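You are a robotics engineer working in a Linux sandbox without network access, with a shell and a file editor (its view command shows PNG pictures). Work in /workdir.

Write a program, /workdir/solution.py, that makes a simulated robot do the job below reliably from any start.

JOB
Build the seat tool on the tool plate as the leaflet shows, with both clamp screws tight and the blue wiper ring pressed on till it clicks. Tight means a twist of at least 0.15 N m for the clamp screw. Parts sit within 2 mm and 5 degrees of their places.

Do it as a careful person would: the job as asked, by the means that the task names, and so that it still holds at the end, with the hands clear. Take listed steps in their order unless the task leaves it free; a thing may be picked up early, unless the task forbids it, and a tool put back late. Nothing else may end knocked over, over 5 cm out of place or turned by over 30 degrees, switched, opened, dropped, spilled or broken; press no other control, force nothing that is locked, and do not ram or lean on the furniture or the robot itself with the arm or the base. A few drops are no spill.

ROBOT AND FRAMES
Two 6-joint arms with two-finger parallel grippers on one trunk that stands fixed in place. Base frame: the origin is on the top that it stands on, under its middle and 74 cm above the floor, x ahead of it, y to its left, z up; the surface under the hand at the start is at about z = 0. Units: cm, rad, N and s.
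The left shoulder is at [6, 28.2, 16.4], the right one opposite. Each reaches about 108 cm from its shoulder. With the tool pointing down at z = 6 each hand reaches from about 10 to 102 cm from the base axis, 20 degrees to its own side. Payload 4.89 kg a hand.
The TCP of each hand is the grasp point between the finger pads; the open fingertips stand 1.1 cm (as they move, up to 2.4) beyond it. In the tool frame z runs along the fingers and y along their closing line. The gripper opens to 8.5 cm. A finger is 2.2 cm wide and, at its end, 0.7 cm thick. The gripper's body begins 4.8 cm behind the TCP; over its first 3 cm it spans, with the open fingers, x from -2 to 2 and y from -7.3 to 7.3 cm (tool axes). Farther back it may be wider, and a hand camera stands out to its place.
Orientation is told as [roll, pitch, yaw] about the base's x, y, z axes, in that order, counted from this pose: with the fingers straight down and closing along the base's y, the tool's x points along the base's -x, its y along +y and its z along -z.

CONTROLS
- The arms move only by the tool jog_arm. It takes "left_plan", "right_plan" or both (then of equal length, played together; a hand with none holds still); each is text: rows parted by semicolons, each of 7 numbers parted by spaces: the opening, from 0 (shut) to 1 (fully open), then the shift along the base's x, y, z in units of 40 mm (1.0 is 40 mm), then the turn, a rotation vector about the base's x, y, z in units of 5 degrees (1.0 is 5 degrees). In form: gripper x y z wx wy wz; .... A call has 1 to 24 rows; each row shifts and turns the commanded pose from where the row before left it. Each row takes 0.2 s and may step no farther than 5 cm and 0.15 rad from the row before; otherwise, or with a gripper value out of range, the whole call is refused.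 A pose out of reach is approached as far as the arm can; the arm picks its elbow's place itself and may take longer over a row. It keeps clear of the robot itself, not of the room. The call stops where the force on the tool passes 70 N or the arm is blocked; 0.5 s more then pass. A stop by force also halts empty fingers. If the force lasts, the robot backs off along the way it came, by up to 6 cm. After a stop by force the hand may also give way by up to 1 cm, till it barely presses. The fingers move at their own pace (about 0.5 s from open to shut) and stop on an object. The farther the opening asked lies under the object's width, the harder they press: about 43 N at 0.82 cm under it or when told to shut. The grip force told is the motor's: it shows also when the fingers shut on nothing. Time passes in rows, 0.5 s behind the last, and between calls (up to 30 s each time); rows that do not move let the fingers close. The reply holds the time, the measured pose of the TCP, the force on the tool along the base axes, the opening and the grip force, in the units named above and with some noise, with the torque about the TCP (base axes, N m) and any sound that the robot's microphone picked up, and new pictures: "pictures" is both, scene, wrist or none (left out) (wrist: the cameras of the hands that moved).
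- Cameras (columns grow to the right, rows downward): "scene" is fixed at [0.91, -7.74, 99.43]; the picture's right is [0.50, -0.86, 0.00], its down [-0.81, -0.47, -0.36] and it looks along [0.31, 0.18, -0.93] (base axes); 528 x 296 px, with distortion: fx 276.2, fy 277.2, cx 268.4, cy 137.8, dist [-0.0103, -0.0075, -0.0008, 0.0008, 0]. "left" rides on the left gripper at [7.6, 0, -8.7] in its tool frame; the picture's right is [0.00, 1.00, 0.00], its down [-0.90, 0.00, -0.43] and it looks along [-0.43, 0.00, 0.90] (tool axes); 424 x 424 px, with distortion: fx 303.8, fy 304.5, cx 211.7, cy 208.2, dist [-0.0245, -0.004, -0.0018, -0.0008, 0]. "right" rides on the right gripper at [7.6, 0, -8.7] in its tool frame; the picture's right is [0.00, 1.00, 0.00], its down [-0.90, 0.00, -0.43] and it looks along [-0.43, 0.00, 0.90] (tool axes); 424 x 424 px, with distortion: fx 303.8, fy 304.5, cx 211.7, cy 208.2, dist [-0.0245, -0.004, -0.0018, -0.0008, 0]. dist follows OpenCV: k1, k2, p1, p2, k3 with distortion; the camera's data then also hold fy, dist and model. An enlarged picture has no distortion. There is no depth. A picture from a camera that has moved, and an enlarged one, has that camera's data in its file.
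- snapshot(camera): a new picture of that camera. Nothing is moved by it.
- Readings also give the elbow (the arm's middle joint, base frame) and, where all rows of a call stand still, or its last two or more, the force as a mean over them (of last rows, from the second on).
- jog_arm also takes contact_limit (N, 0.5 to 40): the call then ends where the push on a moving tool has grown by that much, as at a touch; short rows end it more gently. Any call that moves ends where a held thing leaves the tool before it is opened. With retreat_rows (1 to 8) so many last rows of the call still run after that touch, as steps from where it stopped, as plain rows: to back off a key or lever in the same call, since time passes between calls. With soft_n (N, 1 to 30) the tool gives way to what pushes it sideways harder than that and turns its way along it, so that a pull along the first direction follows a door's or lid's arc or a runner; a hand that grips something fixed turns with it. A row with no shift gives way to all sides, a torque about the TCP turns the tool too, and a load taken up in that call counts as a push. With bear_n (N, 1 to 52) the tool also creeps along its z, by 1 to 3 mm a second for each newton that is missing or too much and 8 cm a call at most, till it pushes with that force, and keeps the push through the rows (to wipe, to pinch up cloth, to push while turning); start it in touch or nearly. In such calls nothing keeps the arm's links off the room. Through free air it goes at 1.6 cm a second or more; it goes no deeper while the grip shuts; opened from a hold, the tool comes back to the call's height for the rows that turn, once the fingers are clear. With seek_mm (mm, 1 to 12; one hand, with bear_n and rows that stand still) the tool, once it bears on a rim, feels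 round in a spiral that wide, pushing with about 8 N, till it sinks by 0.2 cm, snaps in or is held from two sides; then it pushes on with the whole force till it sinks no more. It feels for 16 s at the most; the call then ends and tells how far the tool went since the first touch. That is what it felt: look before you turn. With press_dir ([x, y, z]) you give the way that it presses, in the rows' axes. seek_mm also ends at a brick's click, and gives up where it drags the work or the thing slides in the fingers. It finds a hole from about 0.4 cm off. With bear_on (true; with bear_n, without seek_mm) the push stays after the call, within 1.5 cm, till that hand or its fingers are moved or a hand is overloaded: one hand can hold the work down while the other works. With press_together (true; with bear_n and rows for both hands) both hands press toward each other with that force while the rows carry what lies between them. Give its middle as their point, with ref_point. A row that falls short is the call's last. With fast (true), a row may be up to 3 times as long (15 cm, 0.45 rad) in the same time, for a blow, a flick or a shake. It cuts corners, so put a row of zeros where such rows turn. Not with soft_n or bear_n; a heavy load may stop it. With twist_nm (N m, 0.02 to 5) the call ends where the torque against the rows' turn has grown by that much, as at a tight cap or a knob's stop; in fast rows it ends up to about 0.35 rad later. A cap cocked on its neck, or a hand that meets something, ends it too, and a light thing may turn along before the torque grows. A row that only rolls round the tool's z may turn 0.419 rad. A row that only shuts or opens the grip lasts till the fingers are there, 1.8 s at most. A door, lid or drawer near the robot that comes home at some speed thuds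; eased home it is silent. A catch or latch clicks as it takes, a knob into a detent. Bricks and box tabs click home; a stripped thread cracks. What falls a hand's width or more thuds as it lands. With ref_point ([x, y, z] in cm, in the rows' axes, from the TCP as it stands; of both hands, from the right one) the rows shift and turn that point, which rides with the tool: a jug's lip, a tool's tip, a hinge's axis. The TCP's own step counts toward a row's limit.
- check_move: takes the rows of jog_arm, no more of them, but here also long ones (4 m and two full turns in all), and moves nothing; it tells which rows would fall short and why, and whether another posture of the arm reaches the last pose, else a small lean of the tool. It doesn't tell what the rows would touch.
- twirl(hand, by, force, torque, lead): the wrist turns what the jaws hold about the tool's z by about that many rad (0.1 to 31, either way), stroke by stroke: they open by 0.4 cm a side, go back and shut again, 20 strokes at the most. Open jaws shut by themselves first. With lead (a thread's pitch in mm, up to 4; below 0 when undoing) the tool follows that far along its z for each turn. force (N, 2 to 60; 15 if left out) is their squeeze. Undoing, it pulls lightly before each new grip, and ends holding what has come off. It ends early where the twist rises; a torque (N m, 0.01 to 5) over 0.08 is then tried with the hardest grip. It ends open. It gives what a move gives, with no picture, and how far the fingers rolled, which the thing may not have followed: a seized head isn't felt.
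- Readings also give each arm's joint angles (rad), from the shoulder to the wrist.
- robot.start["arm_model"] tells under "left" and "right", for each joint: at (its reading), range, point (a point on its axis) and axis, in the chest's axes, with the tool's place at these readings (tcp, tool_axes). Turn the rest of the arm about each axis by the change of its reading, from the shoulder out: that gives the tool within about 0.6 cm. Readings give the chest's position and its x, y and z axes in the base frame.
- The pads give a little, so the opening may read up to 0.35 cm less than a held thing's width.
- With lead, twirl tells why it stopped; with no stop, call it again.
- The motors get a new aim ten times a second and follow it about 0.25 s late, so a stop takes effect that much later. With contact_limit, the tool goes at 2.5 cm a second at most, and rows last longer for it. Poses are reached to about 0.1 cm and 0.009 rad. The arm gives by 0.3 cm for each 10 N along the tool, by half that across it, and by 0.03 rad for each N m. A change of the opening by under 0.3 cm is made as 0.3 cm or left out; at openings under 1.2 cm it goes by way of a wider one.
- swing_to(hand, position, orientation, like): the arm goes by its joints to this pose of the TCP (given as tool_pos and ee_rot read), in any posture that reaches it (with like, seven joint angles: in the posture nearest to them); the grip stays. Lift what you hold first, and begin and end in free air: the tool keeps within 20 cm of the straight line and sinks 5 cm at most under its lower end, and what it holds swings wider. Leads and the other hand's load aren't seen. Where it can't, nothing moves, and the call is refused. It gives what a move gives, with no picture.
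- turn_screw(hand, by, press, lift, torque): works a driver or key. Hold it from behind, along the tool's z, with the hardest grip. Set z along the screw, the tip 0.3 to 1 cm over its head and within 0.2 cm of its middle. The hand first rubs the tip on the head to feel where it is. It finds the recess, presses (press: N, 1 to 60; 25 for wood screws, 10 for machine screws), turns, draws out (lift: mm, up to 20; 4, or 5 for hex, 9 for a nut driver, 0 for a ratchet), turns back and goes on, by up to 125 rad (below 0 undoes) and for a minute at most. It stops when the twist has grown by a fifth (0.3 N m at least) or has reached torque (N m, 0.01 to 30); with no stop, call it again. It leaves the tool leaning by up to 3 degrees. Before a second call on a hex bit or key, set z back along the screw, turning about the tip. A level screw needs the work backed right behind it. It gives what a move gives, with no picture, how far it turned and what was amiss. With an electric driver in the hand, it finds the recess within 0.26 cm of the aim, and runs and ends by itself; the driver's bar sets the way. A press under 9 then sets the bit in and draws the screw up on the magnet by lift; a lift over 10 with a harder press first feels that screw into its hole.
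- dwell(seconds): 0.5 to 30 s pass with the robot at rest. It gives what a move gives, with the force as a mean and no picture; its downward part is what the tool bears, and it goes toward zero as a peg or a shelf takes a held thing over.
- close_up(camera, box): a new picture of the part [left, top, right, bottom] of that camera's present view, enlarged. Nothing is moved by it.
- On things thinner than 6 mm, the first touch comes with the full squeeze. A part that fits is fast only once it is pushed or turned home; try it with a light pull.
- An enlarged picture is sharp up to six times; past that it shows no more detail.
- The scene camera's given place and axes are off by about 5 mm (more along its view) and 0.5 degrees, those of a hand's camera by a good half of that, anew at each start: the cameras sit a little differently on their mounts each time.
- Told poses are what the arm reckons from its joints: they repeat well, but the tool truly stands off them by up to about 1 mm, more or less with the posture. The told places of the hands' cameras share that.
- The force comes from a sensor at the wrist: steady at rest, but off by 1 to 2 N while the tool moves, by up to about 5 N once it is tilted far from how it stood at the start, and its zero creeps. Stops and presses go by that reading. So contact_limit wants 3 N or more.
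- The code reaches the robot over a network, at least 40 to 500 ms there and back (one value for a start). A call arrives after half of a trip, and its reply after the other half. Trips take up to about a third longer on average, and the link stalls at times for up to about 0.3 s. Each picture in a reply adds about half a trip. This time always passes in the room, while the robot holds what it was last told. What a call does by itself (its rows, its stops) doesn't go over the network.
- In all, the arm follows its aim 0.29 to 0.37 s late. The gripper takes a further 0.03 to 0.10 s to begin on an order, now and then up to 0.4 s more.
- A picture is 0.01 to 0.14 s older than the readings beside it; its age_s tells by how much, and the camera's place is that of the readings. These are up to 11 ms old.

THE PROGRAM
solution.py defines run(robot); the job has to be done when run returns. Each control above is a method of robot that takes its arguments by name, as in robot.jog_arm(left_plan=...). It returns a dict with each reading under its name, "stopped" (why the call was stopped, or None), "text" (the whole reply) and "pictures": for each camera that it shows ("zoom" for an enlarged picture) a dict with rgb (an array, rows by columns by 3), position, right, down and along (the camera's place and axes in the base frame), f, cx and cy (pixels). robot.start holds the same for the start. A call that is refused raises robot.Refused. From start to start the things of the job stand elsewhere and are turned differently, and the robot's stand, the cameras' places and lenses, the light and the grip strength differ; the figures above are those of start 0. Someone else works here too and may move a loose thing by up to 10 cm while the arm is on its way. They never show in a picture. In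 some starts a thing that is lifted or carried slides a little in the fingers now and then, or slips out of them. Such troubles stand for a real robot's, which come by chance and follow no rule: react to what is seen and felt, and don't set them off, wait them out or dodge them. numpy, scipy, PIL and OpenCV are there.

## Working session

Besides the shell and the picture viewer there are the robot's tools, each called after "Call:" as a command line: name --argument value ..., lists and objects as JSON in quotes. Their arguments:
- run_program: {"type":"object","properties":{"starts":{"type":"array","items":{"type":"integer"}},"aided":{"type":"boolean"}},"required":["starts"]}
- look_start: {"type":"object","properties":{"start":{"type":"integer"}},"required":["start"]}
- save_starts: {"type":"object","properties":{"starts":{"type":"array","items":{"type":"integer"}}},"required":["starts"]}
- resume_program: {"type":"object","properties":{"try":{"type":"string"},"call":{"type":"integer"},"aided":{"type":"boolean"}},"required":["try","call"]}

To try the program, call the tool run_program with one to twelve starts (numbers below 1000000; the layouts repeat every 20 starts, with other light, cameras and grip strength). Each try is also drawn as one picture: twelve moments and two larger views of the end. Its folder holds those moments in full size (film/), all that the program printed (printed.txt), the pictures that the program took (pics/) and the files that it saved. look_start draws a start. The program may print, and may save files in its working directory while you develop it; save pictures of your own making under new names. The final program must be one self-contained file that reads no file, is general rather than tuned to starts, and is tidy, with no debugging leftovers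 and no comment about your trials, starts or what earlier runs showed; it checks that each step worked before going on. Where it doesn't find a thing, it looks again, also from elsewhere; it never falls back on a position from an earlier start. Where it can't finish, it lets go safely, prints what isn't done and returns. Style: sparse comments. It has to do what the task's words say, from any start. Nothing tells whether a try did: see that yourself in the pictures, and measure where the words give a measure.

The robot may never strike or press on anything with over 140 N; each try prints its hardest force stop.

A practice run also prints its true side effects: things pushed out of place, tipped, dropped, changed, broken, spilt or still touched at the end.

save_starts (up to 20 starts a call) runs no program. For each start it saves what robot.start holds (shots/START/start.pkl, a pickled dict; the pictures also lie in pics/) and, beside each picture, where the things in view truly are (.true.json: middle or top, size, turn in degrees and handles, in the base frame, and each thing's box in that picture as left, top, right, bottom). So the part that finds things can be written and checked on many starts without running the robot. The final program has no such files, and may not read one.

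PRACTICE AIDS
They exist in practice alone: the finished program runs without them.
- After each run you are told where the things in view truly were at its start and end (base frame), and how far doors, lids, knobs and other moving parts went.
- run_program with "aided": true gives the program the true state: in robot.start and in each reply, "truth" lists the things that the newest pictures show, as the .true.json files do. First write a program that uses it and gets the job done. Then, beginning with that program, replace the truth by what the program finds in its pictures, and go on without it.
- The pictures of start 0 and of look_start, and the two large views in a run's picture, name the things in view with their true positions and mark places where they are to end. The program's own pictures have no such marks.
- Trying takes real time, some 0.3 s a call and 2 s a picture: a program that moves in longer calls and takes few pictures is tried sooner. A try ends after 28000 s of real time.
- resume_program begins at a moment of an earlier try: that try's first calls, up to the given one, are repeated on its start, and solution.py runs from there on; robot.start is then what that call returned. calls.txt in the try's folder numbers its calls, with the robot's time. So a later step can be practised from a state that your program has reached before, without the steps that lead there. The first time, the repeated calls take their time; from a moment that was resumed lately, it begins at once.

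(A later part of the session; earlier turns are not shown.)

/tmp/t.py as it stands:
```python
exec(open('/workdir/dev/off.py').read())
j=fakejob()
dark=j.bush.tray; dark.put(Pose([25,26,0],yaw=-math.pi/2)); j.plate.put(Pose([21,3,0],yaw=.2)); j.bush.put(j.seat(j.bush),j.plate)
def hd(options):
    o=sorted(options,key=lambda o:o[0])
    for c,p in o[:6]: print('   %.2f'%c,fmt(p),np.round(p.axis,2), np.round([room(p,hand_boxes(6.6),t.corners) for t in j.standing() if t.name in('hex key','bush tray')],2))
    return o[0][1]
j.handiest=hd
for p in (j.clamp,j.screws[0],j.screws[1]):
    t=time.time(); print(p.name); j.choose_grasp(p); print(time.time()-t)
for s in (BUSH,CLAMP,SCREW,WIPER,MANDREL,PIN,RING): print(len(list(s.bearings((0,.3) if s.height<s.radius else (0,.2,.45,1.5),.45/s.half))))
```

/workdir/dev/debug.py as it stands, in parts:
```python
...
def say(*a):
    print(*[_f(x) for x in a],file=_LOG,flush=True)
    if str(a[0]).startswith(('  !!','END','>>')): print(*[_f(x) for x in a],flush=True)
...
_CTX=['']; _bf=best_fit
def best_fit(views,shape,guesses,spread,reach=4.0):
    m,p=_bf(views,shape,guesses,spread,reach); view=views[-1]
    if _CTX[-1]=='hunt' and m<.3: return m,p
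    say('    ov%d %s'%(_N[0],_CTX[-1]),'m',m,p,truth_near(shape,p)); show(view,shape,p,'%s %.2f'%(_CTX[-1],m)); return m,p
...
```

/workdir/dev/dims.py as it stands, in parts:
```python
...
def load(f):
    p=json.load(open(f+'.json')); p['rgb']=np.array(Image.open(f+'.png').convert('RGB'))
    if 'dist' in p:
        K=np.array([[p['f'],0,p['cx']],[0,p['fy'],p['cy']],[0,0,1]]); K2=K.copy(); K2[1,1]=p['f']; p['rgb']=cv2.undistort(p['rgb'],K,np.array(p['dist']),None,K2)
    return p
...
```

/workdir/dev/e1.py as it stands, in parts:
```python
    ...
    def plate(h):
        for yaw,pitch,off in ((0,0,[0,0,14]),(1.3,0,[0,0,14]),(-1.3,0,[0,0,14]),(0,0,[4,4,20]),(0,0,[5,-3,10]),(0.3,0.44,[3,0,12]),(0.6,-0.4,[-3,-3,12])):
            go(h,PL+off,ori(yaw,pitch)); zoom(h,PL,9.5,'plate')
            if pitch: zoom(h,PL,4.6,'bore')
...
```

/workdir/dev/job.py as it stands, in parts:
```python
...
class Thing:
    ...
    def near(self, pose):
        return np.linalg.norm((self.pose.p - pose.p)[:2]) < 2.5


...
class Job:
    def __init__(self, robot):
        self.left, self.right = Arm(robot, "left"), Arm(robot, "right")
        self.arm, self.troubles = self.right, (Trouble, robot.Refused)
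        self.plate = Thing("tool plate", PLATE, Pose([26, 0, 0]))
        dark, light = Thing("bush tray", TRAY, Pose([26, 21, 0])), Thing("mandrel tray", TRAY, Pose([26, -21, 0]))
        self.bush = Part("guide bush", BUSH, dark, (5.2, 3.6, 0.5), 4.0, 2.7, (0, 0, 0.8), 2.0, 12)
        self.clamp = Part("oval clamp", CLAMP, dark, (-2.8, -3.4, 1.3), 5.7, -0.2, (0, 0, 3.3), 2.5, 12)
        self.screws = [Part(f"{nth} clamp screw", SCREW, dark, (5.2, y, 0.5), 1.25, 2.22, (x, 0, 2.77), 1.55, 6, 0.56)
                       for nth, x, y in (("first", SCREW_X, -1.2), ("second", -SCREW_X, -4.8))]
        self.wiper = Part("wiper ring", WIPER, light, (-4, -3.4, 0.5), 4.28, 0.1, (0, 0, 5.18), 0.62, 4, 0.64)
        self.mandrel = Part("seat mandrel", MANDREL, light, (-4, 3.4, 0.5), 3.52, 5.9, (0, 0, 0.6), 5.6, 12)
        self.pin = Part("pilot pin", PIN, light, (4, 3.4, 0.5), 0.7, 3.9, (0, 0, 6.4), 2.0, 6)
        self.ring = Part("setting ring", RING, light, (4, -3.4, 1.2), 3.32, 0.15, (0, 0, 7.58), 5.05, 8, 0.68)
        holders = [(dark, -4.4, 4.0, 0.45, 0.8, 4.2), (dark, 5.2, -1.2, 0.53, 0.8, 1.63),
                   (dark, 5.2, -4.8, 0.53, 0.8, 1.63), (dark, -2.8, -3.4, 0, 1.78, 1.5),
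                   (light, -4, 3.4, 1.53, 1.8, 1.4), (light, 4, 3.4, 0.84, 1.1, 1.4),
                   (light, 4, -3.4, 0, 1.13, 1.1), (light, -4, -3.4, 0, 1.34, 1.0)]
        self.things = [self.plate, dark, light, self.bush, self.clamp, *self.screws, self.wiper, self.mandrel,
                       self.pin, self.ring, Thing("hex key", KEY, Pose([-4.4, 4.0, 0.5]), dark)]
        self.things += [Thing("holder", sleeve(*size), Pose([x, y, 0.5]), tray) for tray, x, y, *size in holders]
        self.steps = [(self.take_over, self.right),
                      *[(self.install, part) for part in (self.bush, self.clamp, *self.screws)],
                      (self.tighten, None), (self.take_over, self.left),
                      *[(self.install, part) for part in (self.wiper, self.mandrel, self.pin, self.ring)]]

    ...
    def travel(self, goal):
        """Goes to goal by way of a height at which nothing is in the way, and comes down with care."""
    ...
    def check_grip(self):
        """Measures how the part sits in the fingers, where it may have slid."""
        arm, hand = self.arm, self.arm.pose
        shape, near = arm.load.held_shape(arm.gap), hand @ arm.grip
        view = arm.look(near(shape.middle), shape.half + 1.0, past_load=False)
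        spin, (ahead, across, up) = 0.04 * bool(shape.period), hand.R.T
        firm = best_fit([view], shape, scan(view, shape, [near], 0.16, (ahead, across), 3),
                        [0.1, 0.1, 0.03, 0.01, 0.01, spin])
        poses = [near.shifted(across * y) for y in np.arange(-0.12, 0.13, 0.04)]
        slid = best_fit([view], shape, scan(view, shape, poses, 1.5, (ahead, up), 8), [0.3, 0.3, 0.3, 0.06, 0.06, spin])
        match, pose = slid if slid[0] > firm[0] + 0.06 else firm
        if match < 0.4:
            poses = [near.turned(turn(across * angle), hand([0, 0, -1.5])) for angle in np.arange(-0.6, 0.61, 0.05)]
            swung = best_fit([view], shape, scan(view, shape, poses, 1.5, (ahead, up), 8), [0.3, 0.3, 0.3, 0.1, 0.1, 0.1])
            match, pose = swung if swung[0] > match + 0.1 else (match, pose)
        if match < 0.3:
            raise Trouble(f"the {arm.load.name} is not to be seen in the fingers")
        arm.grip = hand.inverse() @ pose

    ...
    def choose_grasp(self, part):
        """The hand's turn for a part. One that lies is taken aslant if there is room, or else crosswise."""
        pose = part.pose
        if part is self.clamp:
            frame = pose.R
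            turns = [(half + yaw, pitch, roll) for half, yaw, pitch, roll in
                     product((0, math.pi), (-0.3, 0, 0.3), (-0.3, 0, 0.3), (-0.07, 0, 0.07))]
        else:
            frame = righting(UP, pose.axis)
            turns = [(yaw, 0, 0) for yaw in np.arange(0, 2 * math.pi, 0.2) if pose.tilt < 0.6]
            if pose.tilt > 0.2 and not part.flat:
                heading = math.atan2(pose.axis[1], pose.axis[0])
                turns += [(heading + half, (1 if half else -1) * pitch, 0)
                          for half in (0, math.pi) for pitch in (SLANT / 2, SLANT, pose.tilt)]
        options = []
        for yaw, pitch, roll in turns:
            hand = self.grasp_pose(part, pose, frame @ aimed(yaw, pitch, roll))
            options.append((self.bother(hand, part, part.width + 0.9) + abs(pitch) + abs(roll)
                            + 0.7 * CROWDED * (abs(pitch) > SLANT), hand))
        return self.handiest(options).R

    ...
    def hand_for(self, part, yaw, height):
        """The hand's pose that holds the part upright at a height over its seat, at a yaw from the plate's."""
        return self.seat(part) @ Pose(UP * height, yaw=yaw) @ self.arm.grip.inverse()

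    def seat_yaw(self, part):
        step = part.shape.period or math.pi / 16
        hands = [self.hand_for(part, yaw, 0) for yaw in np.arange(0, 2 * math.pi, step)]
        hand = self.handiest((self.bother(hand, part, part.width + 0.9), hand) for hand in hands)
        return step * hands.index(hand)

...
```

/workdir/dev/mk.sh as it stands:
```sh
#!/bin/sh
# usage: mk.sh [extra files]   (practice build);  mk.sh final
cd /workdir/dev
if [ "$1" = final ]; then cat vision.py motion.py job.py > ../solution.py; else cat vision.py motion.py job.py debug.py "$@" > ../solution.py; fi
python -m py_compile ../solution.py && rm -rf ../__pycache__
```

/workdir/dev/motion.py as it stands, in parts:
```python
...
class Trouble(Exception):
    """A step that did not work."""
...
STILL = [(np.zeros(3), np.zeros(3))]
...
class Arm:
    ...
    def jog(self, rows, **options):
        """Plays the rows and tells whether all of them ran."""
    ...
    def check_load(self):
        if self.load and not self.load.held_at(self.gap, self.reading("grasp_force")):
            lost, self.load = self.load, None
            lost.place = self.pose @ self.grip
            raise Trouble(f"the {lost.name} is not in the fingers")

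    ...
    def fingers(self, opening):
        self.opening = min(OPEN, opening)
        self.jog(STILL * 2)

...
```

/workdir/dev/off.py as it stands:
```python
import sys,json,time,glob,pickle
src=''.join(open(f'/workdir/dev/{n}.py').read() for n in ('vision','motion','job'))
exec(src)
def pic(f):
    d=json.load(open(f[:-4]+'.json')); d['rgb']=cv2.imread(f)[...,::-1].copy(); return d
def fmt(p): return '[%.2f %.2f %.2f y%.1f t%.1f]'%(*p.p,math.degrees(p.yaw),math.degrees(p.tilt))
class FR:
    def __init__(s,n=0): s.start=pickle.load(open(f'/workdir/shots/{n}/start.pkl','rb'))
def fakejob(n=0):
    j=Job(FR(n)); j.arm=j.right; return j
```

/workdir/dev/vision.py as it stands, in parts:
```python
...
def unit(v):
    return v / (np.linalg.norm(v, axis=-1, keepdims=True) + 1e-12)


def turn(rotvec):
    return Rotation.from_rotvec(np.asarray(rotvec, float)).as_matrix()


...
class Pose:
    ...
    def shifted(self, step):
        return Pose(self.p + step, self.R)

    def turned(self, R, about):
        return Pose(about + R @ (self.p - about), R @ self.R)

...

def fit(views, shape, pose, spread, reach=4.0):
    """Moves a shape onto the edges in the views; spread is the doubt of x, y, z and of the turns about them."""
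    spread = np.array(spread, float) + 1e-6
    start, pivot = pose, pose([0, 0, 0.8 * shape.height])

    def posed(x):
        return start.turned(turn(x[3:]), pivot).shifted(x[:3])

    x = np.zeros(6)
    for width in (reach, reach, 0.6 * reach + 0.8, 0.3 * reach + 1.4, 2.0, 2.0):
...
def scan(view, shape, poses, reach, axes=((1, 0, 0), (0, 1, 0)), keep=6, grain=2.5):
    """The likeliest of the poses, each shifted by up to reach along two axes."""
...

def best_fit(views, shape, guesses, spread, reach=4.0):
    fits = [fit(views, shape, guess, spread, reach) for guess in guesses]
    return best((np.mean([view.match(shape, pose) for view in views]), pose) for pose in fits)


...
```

```bash
cd /workdir; sed -i 's/^class FR:/class FR:\n    Refused=ValueError/' dev/off.py; python /tmp/t.py
```

```text
oval clamp
   1.38 [21.56 28.20 3.31 y73.4 t17.6] [-0.02 -0.3   0.95] [0.49 1.15]
   1.80 [21.43 28.24 3.31 y72.8 t17.2] [-0.09 -0.28  0.96] [0.23 1.21]
   2.06 [21.56 28.20 3.31 y-106.6 t17.6] [-0.02 -0.3   0.95] [0.49 1.15]
   2.33 [21.43 29.36 3.31 y107.2 t17.2] [-0.09  0.28  0.96] [0.21 0.74]
   2.41 [21.46 28.80 3.14 y90.0 t4.0] [-0.07 -0.    1.  ] [0.05 0.69]
   2.47 [21.43 28.24 3.31 y-107.2 t17.2] [-0.09 -0.28  0.96] [0.23 1.21]
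0.27358317375183105
first clamp screw
   0.90 [23.80 20.80 5.17 y149.0 t0.0] [0. 0. 1.] [2.34 0.65]
   0.90 [23.80 20.80 5.17 y22.9 t0.0] [0. 0. 1.] [2.32 2.71]
   0.95 [23.80 20.80 5.17 y160.4 t0.0] [0. 0. 1.] [2.32 0.86]
   0.95 [23.80 20.80 5.17 y11.5 t0.0] [0. 0. 1.] [2.32 2.02]
   0.97 [23.80 20.80 5.17 y34.4 t0.0] [0. 0. 1.] [2.34 3.25]
   1.00 [23.80 20.80 5.17 y171.9 t0.0] [0. 0. 1.] [2.32 2.13]
0.19685792922973633
second clamp screw
   0.90 [20.20 20.80 5.17 y149.0 t0.0] [0. 0. 1.] [2.32 3.49]
   0.95 [20.20 20.80 5.17 y160.4 t0.0] [0. 0. 1.] [2.32 4.26]
   0.97 [20.20 20.80 5.17 y34.4 t0.0] [0. 0. 1.] [2.32 6.09]
   0.98 [20.20 20.80 5.17 y22.9 t0.0] [0. 0. 1.] [2.32 5.83]
   1.00 [20.20 20.80 5.17 y171.9 t0.0] [0. 0. 1.] [2.32 4.18]
   1.02 [20.20 20.80 5.17 y-4.8 t0.0] [0. 0. 1.] [2.33 4.26]
0.1795201301574707
62
252
40
7
94
76
6
```

```bash
cd /workdir; python - <<'EOF'
j=open('dev/job.py').read()
j=j.replace('''            turns = [(half + yaw, pitch, roll) for half, yaw, pitch, roll in
                     product((0, math.pi), (-0.3, 0, 0.3), (-0.3, 0, 0.3), (-0.07, 0, 0.07))]
''','''            turns = [(half + yaw, 0, roll) for half, yaw, roll in product((0, math.pi), (-0.2, 0, 0.2), (-0.08, 0, 0.08))]
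''')
open('dev/job.py','w').write(j)
EOF
python /tmp/t.py | head -8; dev/mk.sh
```

```text
oval clamp
   2.34 [21.44 28.80 3.15 y90.0 t4.6] [-0.08 -0.    1.  ] [0.04 0.77]
   3.09 [21.44 28.80 3.15 y-90.0 t4.6] [-0.08 -0.    1.  ] [0.04 0.77]
   3.38 [21.60 28.80 3.07 y90.0 t0.0] [0. 0. 1.] [0.23 0.07]
   4.13 [21.60 28.80 3.07 y-90.0 t0.0] [0. 0. 1.] [0.23 0.07]
   8.60 [21.45 28.83 3.15 y78.5 t4.6] [-0.08  0.02  1.  ] [0.   0.62]
   8.63 [21.45 28.77 3.15 y101.5 t4.6] [-0.08 -0.02  1.  ] [0.   0.62]
0.10040879249572754
```

Call:
run_program --starts '[32,17,6]' --aided true

```text
start 32: the program ran to its end; ended at 757 s after 481 calls; force stops 0; side effects: none; picture: runs/027_start32/film.png
truly, at the start (base frame, cm): tool plate middle [27.8, -6.1, 1.4], turned 77.0 degrees; bronze guide bush middle [33.5, 11.5, 3.0], turned -86.0 degrees; oval clamp middle [25.9, 18.9, 1.8], turned -86.0 degrees; seat mandrel middle [34.1, -22.3, 4.4], turned -90.0 degrees; pilot pin middle [34.1, -30.3, 3.6], turned -90.0 degrees; brass setting ring middle [27.3, -30.2, 1.6], turned -90.0 degrees; clamp screw middle [28.8, 11.1, 2.0], turned -86.0 degrees; clamp screw middle [25.2, 10.8, 2.0], turned -86.0 degrees; blue wiper ring middle [27.3, -22.2, 1.0], turned -90.0 degrees; seat tool leaflet middle [54.2, -3.2, 13.3], turned -80.0 degrees; yellow hex key middle [33.2, 21.1, 6.2], turned -86.0 degrees; bush tray middle [29.5, 16.4, 2.4], turned -86.0 degrees; mandrel tray middle [30.7, -26.3, 1.0], turned -90.0 degrees
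truly, at the end (base frame, cm): tool plate middle [27.8, -6.2, 1.4], turned 77.0 degrees; bronze guide bush middle [27.8, -6.2, 3.3], turned -46.0 degrees; oval clamp middle [27.8, -6.2, 3.8], turned -104.0 degrees; seat mandrel middle [27.8, -6.2, 4.5], turned -96.0 degrees; pilot pin middle [27.8, -6.2, 9.5], turned -97.0 degrees; brass setting ring middle [27.8, -6.2, 8.0], turned -97.0 degrees; clamp screw middle [27.0, -10.0, 3.6], turned -69.0 degrees; blue wiper ring middle [27.8, -6.2, 5.7], turned -153.0 degrees; seat tool leaflet middle [54.2, -3.2, 13.3], turned -80.0 degrees; mandrel tray middle [30.7, -26.2, 1.0], turned -90.0 degrees; yellow hex key middle [33.1, 21.1, 6.2], turned -84.0 degrees; bush tray middle [29.5, 16.4, 2.4], turned -86.0 degrees
The seat tool is built.
END #481 t757 cpu 44

start 17: the program ran to its end; ended at 823 s after 472 calls; force stops 0; side effects: none; picture: runs/027_start17/film.png
truly, at the start (base frame, cm): tool plate middle [31.4, -4.1, 1.4], turned -169.0 degrees; bronze guide bush middle [32.5, 14.9, 3.0], turned -110.0 degrees; oval clamp middle [28.7, 24.8, 1.8], turned -110.0 degrees; seat mandrel middle [34.3, -18.3, 4.4], turned -90.0 degrees; pilot pin middle [34.3, -26.3, 3.6], turned -90.0 degrees; brass setting ring middle [27.5, -26.3, 1.6], turned -90.0 degrees; clamp screw middle [28.0, 16.6, 2.0], turned -110.0 degrees; clamp screw middle [24.6, 17.8, 2.0], turned -110.0 degrees; blue wiper ring middle [27.5, -18.3, 1.0], turned -90.0 degrees; yellow hex key middle [36.2, 23.8, 6.2], turned -110.0 degrees; seat tool leaflet middle [56.9, 1.9, 13.3], turned -103.0 degrees; bush tray middle [30.9, 21.0, 2.4], turned -110.0 degrees; mandrel tray middle [30.9, -22.3, 1.0], turned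 -90.0 degrees
truly, at the end (base frame, cm): tool plate middle [31.4, -4.1, 1.4], turned -168.0 degrees; bronze guide bush middle [31.4, -4.1, 3.3], turned -136.0 degrees; oval clamp middle [31.4, -4.1, 3.8], turned -170.0 degrees; seat mandrel middle [31.4, -4.1, 4.5], turned -99.0 degrees; pilot pin middle [31.4, -4.1, 9.5], turned -96.0 degrees; brass setting ring middle [31.4, -4.1, 8.0], turned -96.0 degrees; clamp screw middle [35.2, -3.3, 3.6], turned 102.0 degrees; clamp screw middle [27.6, -4.9, 3.6], turned 155.0 degrees; blue wiper ring middle [31.4, -4.1, 5.7], turned 164.0 degrees; mandrel tray middle [30.9, -22.2, 1.0], turned -91.0 degrees; seat tool leaflet middle [56.9, 1.9, 13.3], turned -103.0 degrees; yellow hex key middle [36.2, 23.8, 6.2], turned -110.0 degrees; bush tray middle [30.9, 21.0, 2.4], turned -110.0 degrees
The seat tool is built.
END #472 t823 cpu 43

start 6: the program ran to its end; ended at 892 s after 466 calls; force stops 0; side effects: none; picture: runs/027_start6/film.png
truly, at the start (base frame, cm): tool plate middle [27.2, 3.1, 1.4], turned -34.0 degrees; bronze guide bush middle [33.1, 25.1, 3.0], turned -83.0 degrees; oval clamp middle [25.2, 32.1, 1.8], turned -83.0 degrees; seat mandrel middle [33.7, -13.9, 4.4], turned -90.0 degrees; pilot pin middle [33.8, -21.9, 3.6], turned -90.0 degrees; brass setting ring middle [27.0, -22.0, 1.6], turned -90.0 degrees; clamp screw middle [28.4, 24.5, 2.0], turned -83.0 degrees; clamp screw middle [24.8, 24.0, 2.0], turned -83.0 degrees; blue wiper ring middle [26.9, -14.0, 1.0], turned -90.0 degrees; seat tool leaflet middle [54.0, 6.5, 13.3], turned -100.0 degrees; yellow hex key middle [32.3, 34.6, 6.2], turned -83.0 degrees; mandrel tray middle [30.3, -18.0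, 1.0], turned -90.0 degrees; bush tray middle [28.9, 29.8, 2.4], turned -83.0 degrees
truly, at the end (base frame, cm): tool plate middle [27.1, 2.9, 1.4], turned -33.0 degrees; bronze guide bush middle [27.1, 2.9, 3.3], turned -51.0 degrees; oval clamp middle [27.1, 2.9, 3.8], turned -35.0 degrees; seat mandrel middle [27.1, 3.0, 4.5], turned -94.0 degrees; pilot pin middle [27.1, 3.0, 9.5], turned -94.0 degrees; brass setting ring middle [27.1, 3.0, 8.0], turned -94.0 degrees; clamp screw middle [30.4, 0.8, 3.6], turned 161.0 degrees; clamp screw middle [23.8, 5.1, 3.6], turned -69.0 degrees; blue wiper ring middle [27.1, 2.9, 5.7], turned -128.0 degrees; seat tool leaflet middle [54.0, 6.5, 13.3], turned -100.0 degrees; mandrel tray middle [30.3, -18.0, 1.0], turned -90.0 degrees; yellow hex key middle [32.3, 34.6, 6.2], turned -83.0 degrees; bush tray middle [28.9, 29.8, 2.4], turned -83.0 degrees
The seat tool is built.
END #466 t892 cpu 42
```

```bash
cd /workdir; grep -n -B6 -A2 "T#[0-9]* yellow" runs/027_start32/log.txt | tail -14 | cut -c1-170; echo; sed -n '/install wiper/,/install seat man/p' runs/027_start32/log.txt | cut -c1-190; echo; grep -h "^      #" runs/027_start6/log.txt | cut -c1-200; grep -h "check_plate" runs/027_start6/log.txt | cut -c1-100
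```

```text
11-        T#1 seat tool leaflet [54.2 -3.2 13.3] turn -80.00 tilt 0
12:        T#1 yellow hex key [33.2 21.1  6.2] turn -86.00 tilt 0
13-        T#1 bush tray [29.5 16.4  2.4] turn -86.00 tilt 0
14-        T#6 mandrel tray [ 30.7 -26.3   1. ] turn -90.00 tilt 0
--
53-    seated -> True
54-#60 t91 install oval clamp
55-#60 t91 take oval clamp
56-    ov22 find m 0.77 [25.98 18.98 1.30 y-85.6 t0.0] true-est [-0.08 -0.08  0.  ] tilt 0
57-    grasp [0.00 0.00 0.00 y94.4 t0.0]
58-    ov23 take m 0.73 [25.98 19.00 1.28 y-85.6 t0.0] true-est [-0.08 -0.1   0.02] tilt 0
59:        T#69 yellow hex key [33.3 21.1  6.2] turn -84.00 tilt 2
60-        T#71 oval clamp [26.  18.9  4.3] turn -86.00 tilt 0
61-#71 t110 insert oval clamp

#329 t544 install wiper ring
#329 t544 take wiper ring
    ov71 search m 0.64 [30.68 -26.21 -0.02 y-90.2 t0.0] 
    ov72 find m 0.94 [27.36 -22.26 0.49 y-90.2 t0.0] true-est [-0.06  0.06  0.01] tilt 0
    grasp [0.00 0.00 0.00 y-27.7 t0.0]
    ov73 take m 0.90 [27.36 -22.23 0.50 y-90.2 t0.0] true-est [-0.06  0.03 -0.  ] tilt 0
        T#347 blue wiper ring [ 27.3 -22.2   2.1] turn -90.00 tilt 0
        T#348 blue wiper ring [ 27.3 -22.2   3.3] turn -91.00 tilt 0
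#348 t580 lay_wiper wiper ring
    seat_yaw -> 3.34
        T#351 blue wiper ring [ 27.7 -12.1   8.7] turn -154.00 tilt 0
    ov74 check_plate m 0.67 [27.82 -6.17 0.01 y77.8 t0.0] 
    ov75 check_grip m 0.84 [27.80 -12.04 8.31 y-91.1 t0.9] true-est [-0.1  -0.05 -0.11] tilt 0
    ov76 check_grip m 0.87 [27.80 -12.11 8.22 y-91.1 t0.5] true-est [-0.09  0.01 -0.02] tilt 0
    grip [-0.08 0.07 -2.37 y-0.0 t1.0] [ 1.02 -0.16] 3.21
    seat_yaw -> 3.34
        T#355 blue wiper ring [27.8 -6.2  8.7] turn -153.00 tilt 1
        T#356 blue wiper ring [27.8 -6.2  7.6] turn -154.00 tilt 1
    ov77 check_grip m 0.87 [27.84 -6.23 7.14 y-91.0 t0.3] true-est [-0.04  0.03 -0.04] tilt 1
    ov78 check_grip m 0.87 [27.84 -6.27 7.10 y-91.0 t0.7] true-est [-0.04  0.06  0.  ] tilt 1
    grip [-0.05 0.06 -2.40 y-0.0 t0.8] [ 0.78 -0.17] 3.21
        T#358 blue wiper ring [27.8 -6.2  6.5] turn -154.00 tilt 1
        T#368 blue wiper ring [27.8 -6.2  6.1] turn -153.00 tilt 1
    ov79 seated m 0.90 [27.81 -6.17 5.35 y77.8 t0.1] true-est [-0.01  0.07 -0.05] tilt 0
    seated -> True
#376 t612 press_wiper wiper ring
        T#381 blue wiper ring [27.8 -6.2  5.7] turn -153.00 tilt 0
      #381 t622 contact_limit=38 [27.84, -6.17, 8.56] F [-3.1, 7.1, 35.4] Mz 0.0 gap 2.83 4.1 heard: snap 
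      #382 t624 [27.73, -6.15, 8.64] F [-0.3, 0.0, -0.1] Mz -0.01 gap 2.73 0.0 stopped in row 2 (left hand): the held thing left the tool 
    ov80 seated m 0.92 [27.83 -6.19 5.21 y77.8 t0.2] true-est [-0.03 -0.01 -0.01] tilt 0
    seated -> True
#387 t627 install seat mandrel

      #56 t104 contact_limit=12 [27.15, 3.04, 5.75] F [0.3, -0.1, -2.2] Mz 0.01 gap 3.96 30.2 stopped in row 11 (right hand): touch 
      #92 t164 contact_limit=12 [27.01, 2.93, 5.17] F [0.2, -0.2, -1.6] Mz 0.01 gap 5.76 29.4 stopped in row 13 (right hand): touch 
      #123 t221 contact_limit=6 [30.42, 0.95, 7.49] F [0.2, -0.4, -0.3] Mz 0.02 gap 1.32 29.7 stopped in row 9 (right hand): touch 
      #154 t271 contact_limit=6 [23.86, 5.07, 7.42] F [-0.3, 0.2, 0.7] Mz -0.01 gap 1.32 29.3 stopped in row 9 (right hand): touch 
      #248 t513 twist_nm=0.22 [30.39, 0.75, 7.09] F [-0.6, -0.7, 0.1] Mz -0.08 gap 1.17 29.7 stopped in row 11 (right hand): the torque grew by the amount asked 
      #259 t533 twist_nm=0.22 [23.86, 5.0, 7.07] F [-0.6, -0.4, 0.4] Mz 0.04 gap 1.17 29.5 stopped in row 12 (right hand): the torque grew by the amount asked 
      #277 t565 twist_nm=0.22 [30.37, 0.78, 7.07] F [-1.7, -0.8, -0.3] Mz -0.09 gap 1.11 29.6 stopped in row 13 (right hand): the torque grew by the amount asked 
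      #286 t582 twist_nm=0.22 [23.86, 5.0, 7.01] F [-0.2, -0.6, 0.0] Mz 0.03 gap 1.17 29.4 stopped in row 11 (right hand): the torque grew by the amount asked 
      #351 t702 contact_limit=4 [27.16, 2.88, 8.23] F [0.2, -0.2, 0.5] Mz 0.0 gap 3.96 1.5 stopped in row 3 (left hand): touch 
      #369 t733 contact_limit=38 [27.18, 2.86, 8.54] F [-2.4, 5.8, 37.5] Mz -0.02 gap 3.0 4.6 heard: snap 
      #370 t735 [27.04, 2.92, 8.72] F [0.0, 0.4, 0.9] Mz -0.01 gap 2.79 0.1 stopped in row 2 (left hand): the held thing left the tool 
      #398 t776 contact_limit=12 [27.2, 2.82, 14.19] F [-0.7, -0.1, -1.6] Mz -0.02 gap 3.57 29.4 stopped in row 5 (left hand): touch 
      #399 t782 bear_n=14 seek_mm=4 press_dir=[0, 0, -1] [27.12, 2.85, 8.75] F [-0.2, -0.2, -0.9] Mz 0.0 gap 3.57 29.8 the left tool went since the first touch: [-0.05, 0.03, -5.43] | stopped in row 3
      #400 t784 contact_limit=12 [27.13, 2.84, 8.74] F [0.1, -0.5, -1.2] Mz 0.0 gap 3.57 29.9 stopped in row 3 (left hand): touch 
      #428 t828 contact_limit=6 [27.11, 2.95, 12.73] F [0.3, -0.2, 1.0] Mz 0.0 gap 0.69 29.5 stopped in row 11 (left hand): touch 
      #460 t883 contact_limit=8 [27.14, 2.88, 10.05] F [0.4, -0.3, 1.1] Mz 0.0 gap 3.39 29.5 stopped in row 20 (left hand): touch 
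    ov16 check_plate m 0.66 [27.16 3.02 -0.01 y-33.8 t0.0] true-est [0.04 0.08 0.01] tilt 0
    ov24 check_plate m 0.72 [27.17 3.06 -0.01 y-33.5 t0.0] 
    ov32 check_plate m 0.67 [27.16 3.04 -0.01 y-33.5 t0.0] 
    ov40 check_plate m 0.75 [27.14 3.09 -0.01 y-33.5 t0.0] 
    ov46 check_plate m 0.67 [27.10 2.88 -0.01 y-33.1 t0.0] 
    ov49 check_plate m 0.61 [27.13 2.90 -0.01 y-33.0 t0.0] 
    ov52 check_plate m 0.66 [27.11 2.87 -0.01 y-33.1 t0.0] 
    ov71 check_plate m 0.64 [27.12 2.89 0.05 y-33.1 t0.0] 
    ov80 check_plate m 0.68 [27.11 2.92 0.05 y-33.3 t0.0] true-est [  6.69 -24.82   0.46] tilt 0
    ov88 check_plate m 0.71 [27.07 2.93 0.05 y-33.1 t0.0] 
    ov96 check_plate m 0.65 [27.10 2.93 0.05 y-33.1 t0.0] 
```

```bash
cd /workdir; sed -i 's/5.7, -0.2, (0, 0, 3.3)/5.7, -0.1, (0, 0, 3.3)/; s/(-0.08, 0, 0.08))\]/(-0.06, 0, 0.06))]/' dev/job.py; python /tmp/t.py | head -4; sed -n '/install second/,/tighten/p' runs/027_start6/log.txt | cut -c1-170; sed -n '/install seat mandrel/,/install pilot/p' runs/027_start6/log.txt | cut -c1-170
```

```text
oval clamp
   2.28 [21.48 28.80 3.23 y90.0 t3.4] [-0.06 -0.    1.  ] [0.15 0.6 ]
   2.52 [21.48 28.82 3.23 y78.5 t3.4] [-0.06  0.01  1.  ] [0.14 0.44]
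   2.55 [21.48 28.78 3.23 y101.5 t3.4] [-0.06 -0.01  1.  ] [0.14 0.44]
#128 t228 install second clamp screw
#128 t228 take second clamp screw
    ov38 find m 0.66 [24.79 23.95 0.50 y-82.5 t0.0] true-est [0.01 0.05 0.  ] tilt 0
    grasp [0.00 0.00 0.00 y91.7 t0.0]
    ov39 take m 0.56 [24.82 23.96 0.49 y-82.5 t0.0] true-est [-0.02  0.04  0.01] tilt 0
        T#139 clamp screw [24.8 24.   4.5] turn -83.00 tilt 1
#139 t249 insert second clamp screw
    seat_yaw -> 3.14
        T#142 clamp screw [18.9  8.6  8.2] turn -28.00 tilt 1
        T#143 clamp screw [30.4  1.   4.2] turn -147.00 tilt 0
    ov40 check_plate m 0.75 [27.14 3.09 -0.01 y-33.5 t0.0] 
    ov41 check_grip m 0.71 [18.97 8.57 6.73 y146.5 t0.2] true-est [-0.07  0.03 -0.03] tilt 1
    ov42 check_grip m 0.77 [18.87 8.63 6.64 y146.5 t1.4] true-est [-0.   -0.02  0.06] tilt 1
    grip [0.01 0.01 -4.68 y0.0 t0.2] [ 0.02 -0.23] 1.32
    seat_yaw -> 3.14
        T#146 clamp screw [23.9  5.2  8.3] turn -28.00 tilt 1
        T#147 clamp screw [23.9  5.3  7.1] turn -27.00 tilt 0
        T#148 clamp screw [30.4  1.   4.2] turn -147.00 tilt 0
    ov43 check_grip m 0.66 [23.90 5.25 5.62 y146.9 t0.9] true-est [-0.    0.02 -0.02] tilt 0
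    ov44 check_grip m 0.74 [23.78 5.32 5.51 y146.9 t1.4] true-est [ 0.08 -0.03  0.09] tilt 0
    grip [0.15 -0.02 -4.80 y0.0 t1.8] [-1.1  -1.37] 1.32
        T#149 clamp screw [24.   5.1  6.3] turn -28.00 tilt 1
        T#154 clamp screw [23.9  5.1  4.2] turn -27.00 tilt 0
      #154 t271 contact_limit=6 [23.86, 5.07, 7.42] F [-0.3, 0.2, 0.7] Mz -0.01 gap 1.32 29.3 stopped in row 9 (right hand): touch 
        T#155 clamp screw [30.4  0.8  4.2] turn -146.00 tilt 0
    ov45 seated m 0.74 [23.89 5.06 2.81 y-33.5 t0.3] true-est [ 0.02  0.04 -0.11] tilt 0
    seated -> True
#159 t278 tighten None
#375 t740 install seat mandrel
#375 t740 take seat mandrel
    ov78 find m 0.82 [33.69 -14.02 0.50 y-89.4 t0.0] true-est [0.01 0.12 0.  ] tilt 0
    grasp [0.00 0.00 0.00 y-85.0 t0.0]
    ov79 take m 0.68 [33.69 -14.02 0.50 y-89.4 t0.0] true-est [ 0.01  0.12 -0.  ] tilt 0
        T#386 seat mandrel [ 33.7 -13.9   6.9] turn -90.00 tilt 0
#386 t760 insert seat mandrel
    seat_yaw -> 5.30
        T#389 seat mandrel [27.2 -3.  12.7] turn -94.00 tilt 1
    ov80 check_plate m 0.68 [27.11 2.92 0.05 y-33.3 t0.0] true-est [  6.69 -24.82   0.46] tilt 0
    ov81 check_grip m 0.66 [27.24 -3.10 8.78 y-89.1 t0.4] true-est [-0.02  0.09  0.02] tilt 1
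    ov82 check_grip m 0.66 [27.24 -3.09 8.80 y-89.1 t0.4] true-est [-0.02  0.08  0.  ] tilt 1
    grip [0.02 0.02 -8.19 y-0.0 t0.3] [-0.06 -0.26] 3.60
    seat_yaw -> 5.30
        T#393 seat mandrel [27.2  3.  11.5] turn -94.00 tilt 0
    ov83 check_grip m 0.71 [27.14 2.93 7.57 y-89.6 t0.2] true-est [-0.03  0.08  0.03] tilt 0
    ov84 check_grip m 0.71 [27.14 2.92 7.55 y-89.6 t0.3] true-est [-0.03  0.1   0.05] tilt 0
    grip [-0.05 0.00 -8.23 y-0.0 t0.3] [ 0.07 -0.32] 3.57
        T#395 seat mandrel [27.1  3.  10.4] turn -94.00 tilt 0
        T#398 seat mandrel [27.2  2.9  9.9] turn -94.00 tilt 0
      #398 t776 contact_limit=12 [27.2, 2.82, 14.19] F [-0.7, -0.1, -1.6] Mz -0.02 gap 3.57 29.4 stopped in row 5 (left hand): touch 
        T#399 seat mandrel [27.1  3.   4.5] turn -94.00 tilt 0
      #399 t782 bear_n=14 seek_mm=4 press_dir=[0, 0, -1] [27.12, 2.85, 8.75] F [-0.2, -0.2, -0.9] Mz 0.0 gap 3.57 29.8 the left tool went since the first touch: [-0.05, 0
      #400 t784 contact_limit=12 [27.13, 2.84, 8.74] F [0.1, -0.5, -1.2] Mz 0.0 gap 3.57 29.9 stopped in row 3 (left hand): touch 
    ov85 seated m 0.74 [27.12 2.90 0.63 y-33.3 t0.1] true-est [-0.01  0.1  -0.03] tilt 0
    seated -> True
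#405 t790 install pilot pin
```

```bash
cd /workdir; python - <<'EOF'
v=open('dev/vision.py').read()
v=v.replace('''def fit(views, shape, pose, spread, reach=4.0):
    """Moves a shape onto the edges in the views; spread is the doubt of x, y, z and of the turns about them."""''','''def fit(views, shape, pose, spread, reach=4.0, frame=np.eye(3)):
    """Moves a shape onto the edges in the views; spread is the doubt along the frame's axes and about them."""''')
v=v.replace("return start.turned(turn(x[3:]), pivot).shifted(x[:3])","return start.turned(turn(frame @ x[3:]), pivot).shifted(frame @ x[:3])")
v=v.replace('''def best_fit(views, shape, guesses, spread, reach=4.0):
    fits = [fit(views, shape, guess, spread, reach) for guess in guesses]''','''def best_fit(views, shape, guesses, spread, *more):
    fits = [fit(views, shape, guess, spread, *more) for guess in guesses]''')
open('dev/vision.py','w').write(v)
j=open('dev/job.py').read()
i=j.index("        spin, (ahead, across, up)"); k=j.index("        if match < 0.3:\n            raise Trouble(f\"the {arm.load.name}")
j=j[:i]+'''        ahead, across, up = hand.R.T

        def attempt(poses, reach, axes, doubt):
            spread = [0.1 + doubt, 0.08, 0.03 + 4 * doubt, 0.012, 0.01 + doubt, 0.04 * bool(shape.period)]
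            return best_fit([view], shape, scan(view, shape, poses, reach, axes), spread, 4.0, hand.R)

        firm = attempt([near], 0.16, (ahead, across), 0)
        slid = attempt([near.shifted(across * y) for y in np.arange(-0.12, 0.13, 0.04)], 1.5, (ahead, up), 0.06)
        match, pose = slid if slid[0] > firm[0] + 0.06 else firm
        if match < 0.45:
            pads = hand([0, 0, -1.5])
            swung = attempt([near.turned(turn(across * angle), pads) for angle in np.arange(-0.6, 0.61, 0.05)],
                            1.5, (ahead, up), 0.1)
            match, pose = swung if swung[0] > match + 0.1 else (match, pose)
'''+j[k:]
open('dev/job.py','w').write(j)
d=open('dev/debug.py').read()
d=d.replace('''def best_fit(views,shape,guesses,spread,reach=4.0):
    m,p=_bf(views,shape,guesses,spread,reach)''','''def best_fit(views,shape,guesses,spread,*more):
    m,p=_bf(views,shape,guesses,spread,*more)''')
open('dev/debug.py','w').write(d)
EOF
cat > dev/f1.py <<'EOF'
# fault injection: the practice build lets each part go once, somewhere on its way
_dropped=set(); _offer=Job.offer; _rng=[None]; _WHICH=['bush','clamp','screw','wiper','mandrel','pin','setting']; _P=[1.0]
def _inject(self,part):
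    arm=self.arm
    if _rng[0] is None: _rng[0]=np.random.default_rng(int(abs(self.plate.pose.p[0]*1e4)))
    rng=_rng[0]
    if part.name not in _dropped and any(w in part.name.split()[-1] or w==part.name.split()[0] for w in _WHICH):
        _dropped.add(part.name)
        if rng.random()<_P[0]:
            t=rng.choice([.04,.15,.3,.5,.7,.85,1.0])
            goal=self.hand_for(part,self.seat_yaw(part),part.mouth+2.5); d=(goal.p-arm.pose.p)*[1,1,0]
            p=arm.pose.p+t*d+np.r_[rng.normal(0,.4,2),0]; p[2]=max(p[2],goal.p[2]-1) if t>.1 else p[2]
            moving=.1<t<.9 and rng.random()<.7
            self.travel(Pose(p-unit(d)*2*moving,arm.pose.R))
            opening=arm.opening; step=[(unit(d)*1.5*moving,np.zeros(3))]
            arm.opening=part.width+.5; arm.jog(step*2+STILL*2); arm.jog(STILL*3); arm.fingers(opening)
            say('>> drop #%d'%_SPY[0].n,part.name,float(t),moving); arm.check_load()
    return _offer(self,part)
Job.offer=_inject
EOF
dev/mk.sh f1.py
```

```text
(no output)
```

Call:
run_program --starts '[1,2,3,4]' --aided true

```text
start 1: the program ran to its end; ended at 1244 s after 850 calls; force stops 0; side effects: none; picture: runs/028_start1/film.png
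truly, at the start (base frame, cm): tool plate middle [17.5, 8.2, 1.4], turned 169.0 degrees; bronze guide bush middle [28.3, 22.9, 3.0], turned -87.0 degrees; oval clamp middle [20.9, 30.4, 1.8], turned -87.0 degrees; seat mandrel middle [27.8, -10.5, 4.4], turned -78.0 degrees; pilot pin middle [29.5, -18.3, 3.6], turned -78.0 degrees; brass setting ring middle [22.9, -19.7, 1.6], turned -78.0 degrees; blue wiper ring middle [21.2, -11.9, 1.0], turned -78.0 degrees; seat tool leaflet middle [51.8, -5.8, 13.3], turned -78.0 degrees; yellow hex key middle [28.1, 32.5, 6.2], turned -87.0 degrees; mandrel tray middle [25.4, -15.1, 1.0], turned -78.0 degrees
truly, at the end (base frame, cm): tool plate middle [17.5, 8.2, 1.4], turned 169.0 degrees; bronze guide bush middle [17.5, 8.2, 3.3], turned -78.0 degrees; oval clamp middle [17.5, 8.2, 3.8], turned -13.0 degrees; seat mandrel middle [27.8, -10.5, 4.4], turned -78.0 degrees; pilot pin middle [29.5, -18.3, 3.6], turned -78.0 degrees; brass setting ring middle [22.9, -19.7, 1.6], turned -78.0 degrees; clamp screw middle [23.7, 18.7, 1.4], turned -160.0 degrees; blue wiper ring middle [21.2, -11.9, 1.0], turned -78.0 degrees; yellow hex key middle [28.1, 32.5, 6.2], turned -87.0 degrees; bush tray middle [24.4, 27.8, 2.4], turned -87.0 degrees
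>> drop #50 guide bush 0.50 False
  !! #50 insert the guide bush is not in the fingers
>> drop #109 oval clamp 0.85 True
  !! #109 insert the oval clamp is not in the fingers
>> drop #186 first clamp screw 0.30 True
  !! #186 insert the first clamp screw is not in the fingers
  !! #275 find the first clamp screw is not to be seen
  !! #364 find the first clamp screw is not to be seen
  !! #456 find the first clamp screw is not to be seen
  !! #530 find the first clamp screw is not to be seen
  !! #592 install the first clamp screw is not at its seat
  !! #669 confirm the right arm could not move as planned
  !! #700 confirm the right arm could not move as planned
  !! #724 confirm the right arm could not move as planned
  !! #746 confirm the right arm could not move as planned
  !! #771 confirm the right arm could not move as planned
  !! #796 confirm the right arm could not move as planned
  !! #827 confirm the right arm could not move as planned
  !! #849 confirm the right arm could not move as planned
Trouble: the right arm could not move as planned
Not done: fitting the second clamp screw, tightening the clamp screws, fitting the wiper ring, fitting the seat mandrel, fitting the pilot pin, fitting the setting ring
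END #850 t1244 cpu 189

start 2: the program ran to its end; ended at 513 s after 252 calls; force stops 0; side effects: none; picture: runs/028_start2/film.png
truly, at the start (base frame, cm): tool plate middle [29.6, -3.7, 1.4], turned -10.0 degrees; bronze guide bush middle [33.5, 10.9, 3.0], turned -88.0 degrees; oval clamp middle [26.3, 18.7, 1.8], turned -88.0 degrees; seat mandrel middle [33.3, -21.9, 4.4], turned -90.0 degrees; pilot pin middle [33.3, -29.9, 3.6], turned -90.0 degrees; brass setting ring middle [26.5, -29.9, 1.6], turned -90.0 degrees; clamp screw middle [28.7, 10.8, 2.0], turned -88.0 degrees; clamp screw middle [25.1, 10.7, 2.0], turned -88.0 degrees; blue wiper ring middle [26.5, -21.9, 1.0], turned -90.0 degrees; seat tool leaflet middle [58.6, -4.1, 13.3], turned -78.0 degrees; yellow hex key middle [33.6, 20.5, 6.2], turned -88.0 degrees; bush tray middle [29.8, 16.0, 2.4], turned -88.0 degrees
truly, at the end (base frame, cm): tool plate middle [29.6, -3.7, 1.4], turned -10.0 degrees; bronze guide bush middle [29.6, -3.7, 3.3], turned -96.0 degrees; oval clamp middle [26.8, 10.7, 1.3], turned -115.0 degrees; seat mandrel middle [33.3, -21.9, 4.4], turned -90.0 degrees; pilot pin middle [33.3, -29.9, 3.6], turned -90.0 degrees; brass setting ring middle [26.5, -29.9, 1.6], turned -90.0 degrees; clamp screw middle [26.7, 11.1, 2.0], turned -113.0 degrees; clamp screw middle [23.1, 11.3, 2.0], turned -70.0 degrees; blue wiper ring middle [26.5, -21.9, 1.0], turned -90.0 degrees; yellow hex key middle [32.7, 20.3, 6.2], turned -79.0 degrees; bush tray middle [28.4, 16.1, 2.4], turned -94.0 degrees; seat tool leaflet middle [58.6, -4.1, 13.3], turned -78.0 degrees; mandrel tray middle [29.9, -25.9, 1.0], turned -90.0 degrees
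>> drop #45 guide bush 0.15 False
  !! #45 insert the guide bush is not in the fingers
>> drop #118 oval clamp 0.50 True
  !! #118 insert the oval clamp is not in the fingers
  !! #134 take something is in the way of the oval clamp
  !! #157 take the fingers have missed the oval clamp
  !! #180 take the fingers have missed the oval clamp
  !! #196 take something is in the way of the oval clamp
  !! #212 take something is in the way of the oval clamp
  !! #235 take the fingers have missed the oval clamp
  !! #251 take something is in the way of the oval clamp
Trouble: something is in the way of the oval clamp
Not done: fitting the oval clamp, fitting the first clamp screw, fitting the second clamp screw, tightening the clamp screws, fitting the wiper ring, fitting the seat mandrel, fitting the pilot pin, fitting the setting ring
END #252 t513 cpu 144

start 3: the program ran to its end; ended at 822 s after 449 calls; force stops 0; side effects: none; picture: runs/028_start3/film.png
truly, at the start (base frame, cm): tool plate middle [22.2, 3.0, 1.4], turned -31.0 degrees; bronze guide bush middle [28.3, 25.3, 3.0], turned -88.0 degrees; oval clamp middle [21.1, 33.1, 1.8], turned -88.0 degrees; seat mandrel middle [28.3, -13.3, 4.4], turned -82.0 degrees; pilot pin middle [29.4, -21.3, 3.6], turned -82.0 degrees; brass setting ring middle [22.7, -22.2, 1.6], turned -82.0 degrees; blue wiper ring middle [21.6, -14.2, 1.0], turned -82.0 degrees; yellow hex key middle [28.4, 35.0, 6.2], turned -88.0 degrees; seat tool leaflet middle [51.6, 15.5, 13.3], turned -92.0 degrees; bush tray middle [24.5, 30.4, 2.4], turned -88.0 degrees; mandrel tray middle [25.5, -17.8, 1.0], turned -82.0 degrees
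truly, at the end (base frame, cm): tool plate middle [22.2, 3.0, 1.4], turned -31.0 degrees; bronze guide bush middle [27.8, 15.2, 2.3], turned 88.0 degrees; oval clamp middle [21.0, 33.1, 1.8], turned -88.0 degrees; seat mandrel middle [28.3, -13.3, 4.4], turned -82.0 degrees; pilot pin middle [29.4, -21.3, 3.6], turned -82.0 degrees; brass setting ring middle [22.7, -22.2, 1.6], turned -82.0 degrees; clamp screw middle [23.5, 25.2, 2.0], turned -88.0 degrees; clamp screw middle [19.9, 25.1, 2.0], turned -88.0 degrees; blue wiper ring middle [21.6, -14.2, 1.0], turned -82.0 degrees; yellow hex key middle [28.4, 35.0, 6.2], turned -88.0 degrees; seat tool leaflet middle [51.6, 15.5, 13.3], turned -92.0 degrees; bush tray middle [24.5, 30.4, 2.4], turned -88.0 degrees
>> drop #50 guide bush 0.30 True
  !! #50 insert the guide bush is not in the fingers
  !! #109 find the guide bush is not to be seen
  !! #165 find the guide bush is not to be seen
  !! #224 find the guide bush is not to be seen
  !! #280 find the guide bush is not to be seen
  !! #333 find the guide bush is not to be seen
  !! #389 find the guide bush is not to be seen
  !! #448 find the guide bush is not to be seen
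Trouble: the guide bush is not to be seen
Not done: fitting the guide bush, fitting the oval clamp, fitting the first clamp screw, fitting the second clamp screw, tightening the clamp screws, fitting the wiper ring, fitting the seat mandrel, fitting the pilot pin, fitting the setting ring
END #449 t821 cpu 277

start 4: the program ran to its end; ended at 1015 s after 654 calls; force stops 0; side effects: none; picture: runs/028_start4/film.png
truly, at the start (base frame, cm): tool plate middle [25.4, -8.4, 1.4], turned -169.0 degrees; bronze guide bush middle [28.6, 10.8, 3.0], turned -90.0 degrees; oval clamp middle [21.6, 18.8, 1.8], turned -90.0 degrees; seat mandrel middle [29.2, -23.8, 4.4], turned -93.0 degrees; pilot pin middle [28.8, -31.8, 3.6], turned -93.0 degrees; brass setting ring middle [22.0, -31.4, 1.6], turned -93.0 degrees; clamp screw middle [23.8, 10.8, 2.0], turned -90.0 degrees; clamp screw middle [20.2, 10.8, 2.0], turned -90.0 degrees; blue wiper ring middle [22.4, -23.5, 1.0], turned -93.0 degrees; seat tool leaflet middle [51.9, -0.2, 13.3], turned -95.0 degrees; yellow hex key middle [29.0, 20.4, 6.2], turned -90.0 degrees; bush tray middle [25.0, 16.0, 2.4], turned -90.0 degrees
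truly, at the end (base frame, cm): tool plate middle [25.4, -8.4, 1.4], turned -169.0 degrees; bronze guide bush middle [25.4, -8.4, 3.3], turned -123.0 degrees; oval clamp middle [25.4, -8.4, 3.8], turned -169.0 degrees; seat mandrel middle [29.2, -23.8, 4.4], turned -93.0 degrees; pilot pin middle [28.8, -31.8, 3.6], turned -93.0 degrees; brass setting ring middle [22.0, -31.4, 1.6], turned -93.0 degrees; clamp screw middle [29.2, -7.7, 3.6], turned 172.0 degrees; clamp screw middle [21.6, -9.2, 3.6], turned 149.0 degrees; blue wiper ring middle [23.1, -22.7, 1.6], turned -91.0 degrees; mandrel tray middle [25.6, -27.6, 1.0], turned -93.0 degrees; seat tool leaflet middle [51.9, -0.2, 13.3], turned -95.0 degrees
>> drop #45 guide bush 0.04 False
  !! #45 insert the guide bush is not in the fingers
  !! #113 insert the oval clamp is not in the fingers
>> drop #171 first clamp screw 0.50 True
  !! #171 insert the first clamp screw is not in the fingers
>> drop #235 second clamp screw 0.70 True
  !! #235 insert the second clamp screw is not in the fingers
>> drop #460 wiper ring 0.04 False
  !! #460 lay_wiper the wiper ring is not in the fingers
  !! #492 take the wiper ring is not in the fingers
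  !! #523 take the wiper ring is not in the fingers
  !! #560 take the wiper ring is not in the fingers
  !! #596 take the wiper ring is not in the fingers
  !! #611 take the wiper ring is no longer where it was
  !! #620 take the wiper ring is no longer where it was
  !! #653 take the wiper ring is not in the fingers
Trouble: the wiper ring is not in the fingers
Not done: fitting the wiper ring, fitting the seat mandrel, fitting the pilot pin, fitting the setting ring
END #654 t1015 cpu 111
```

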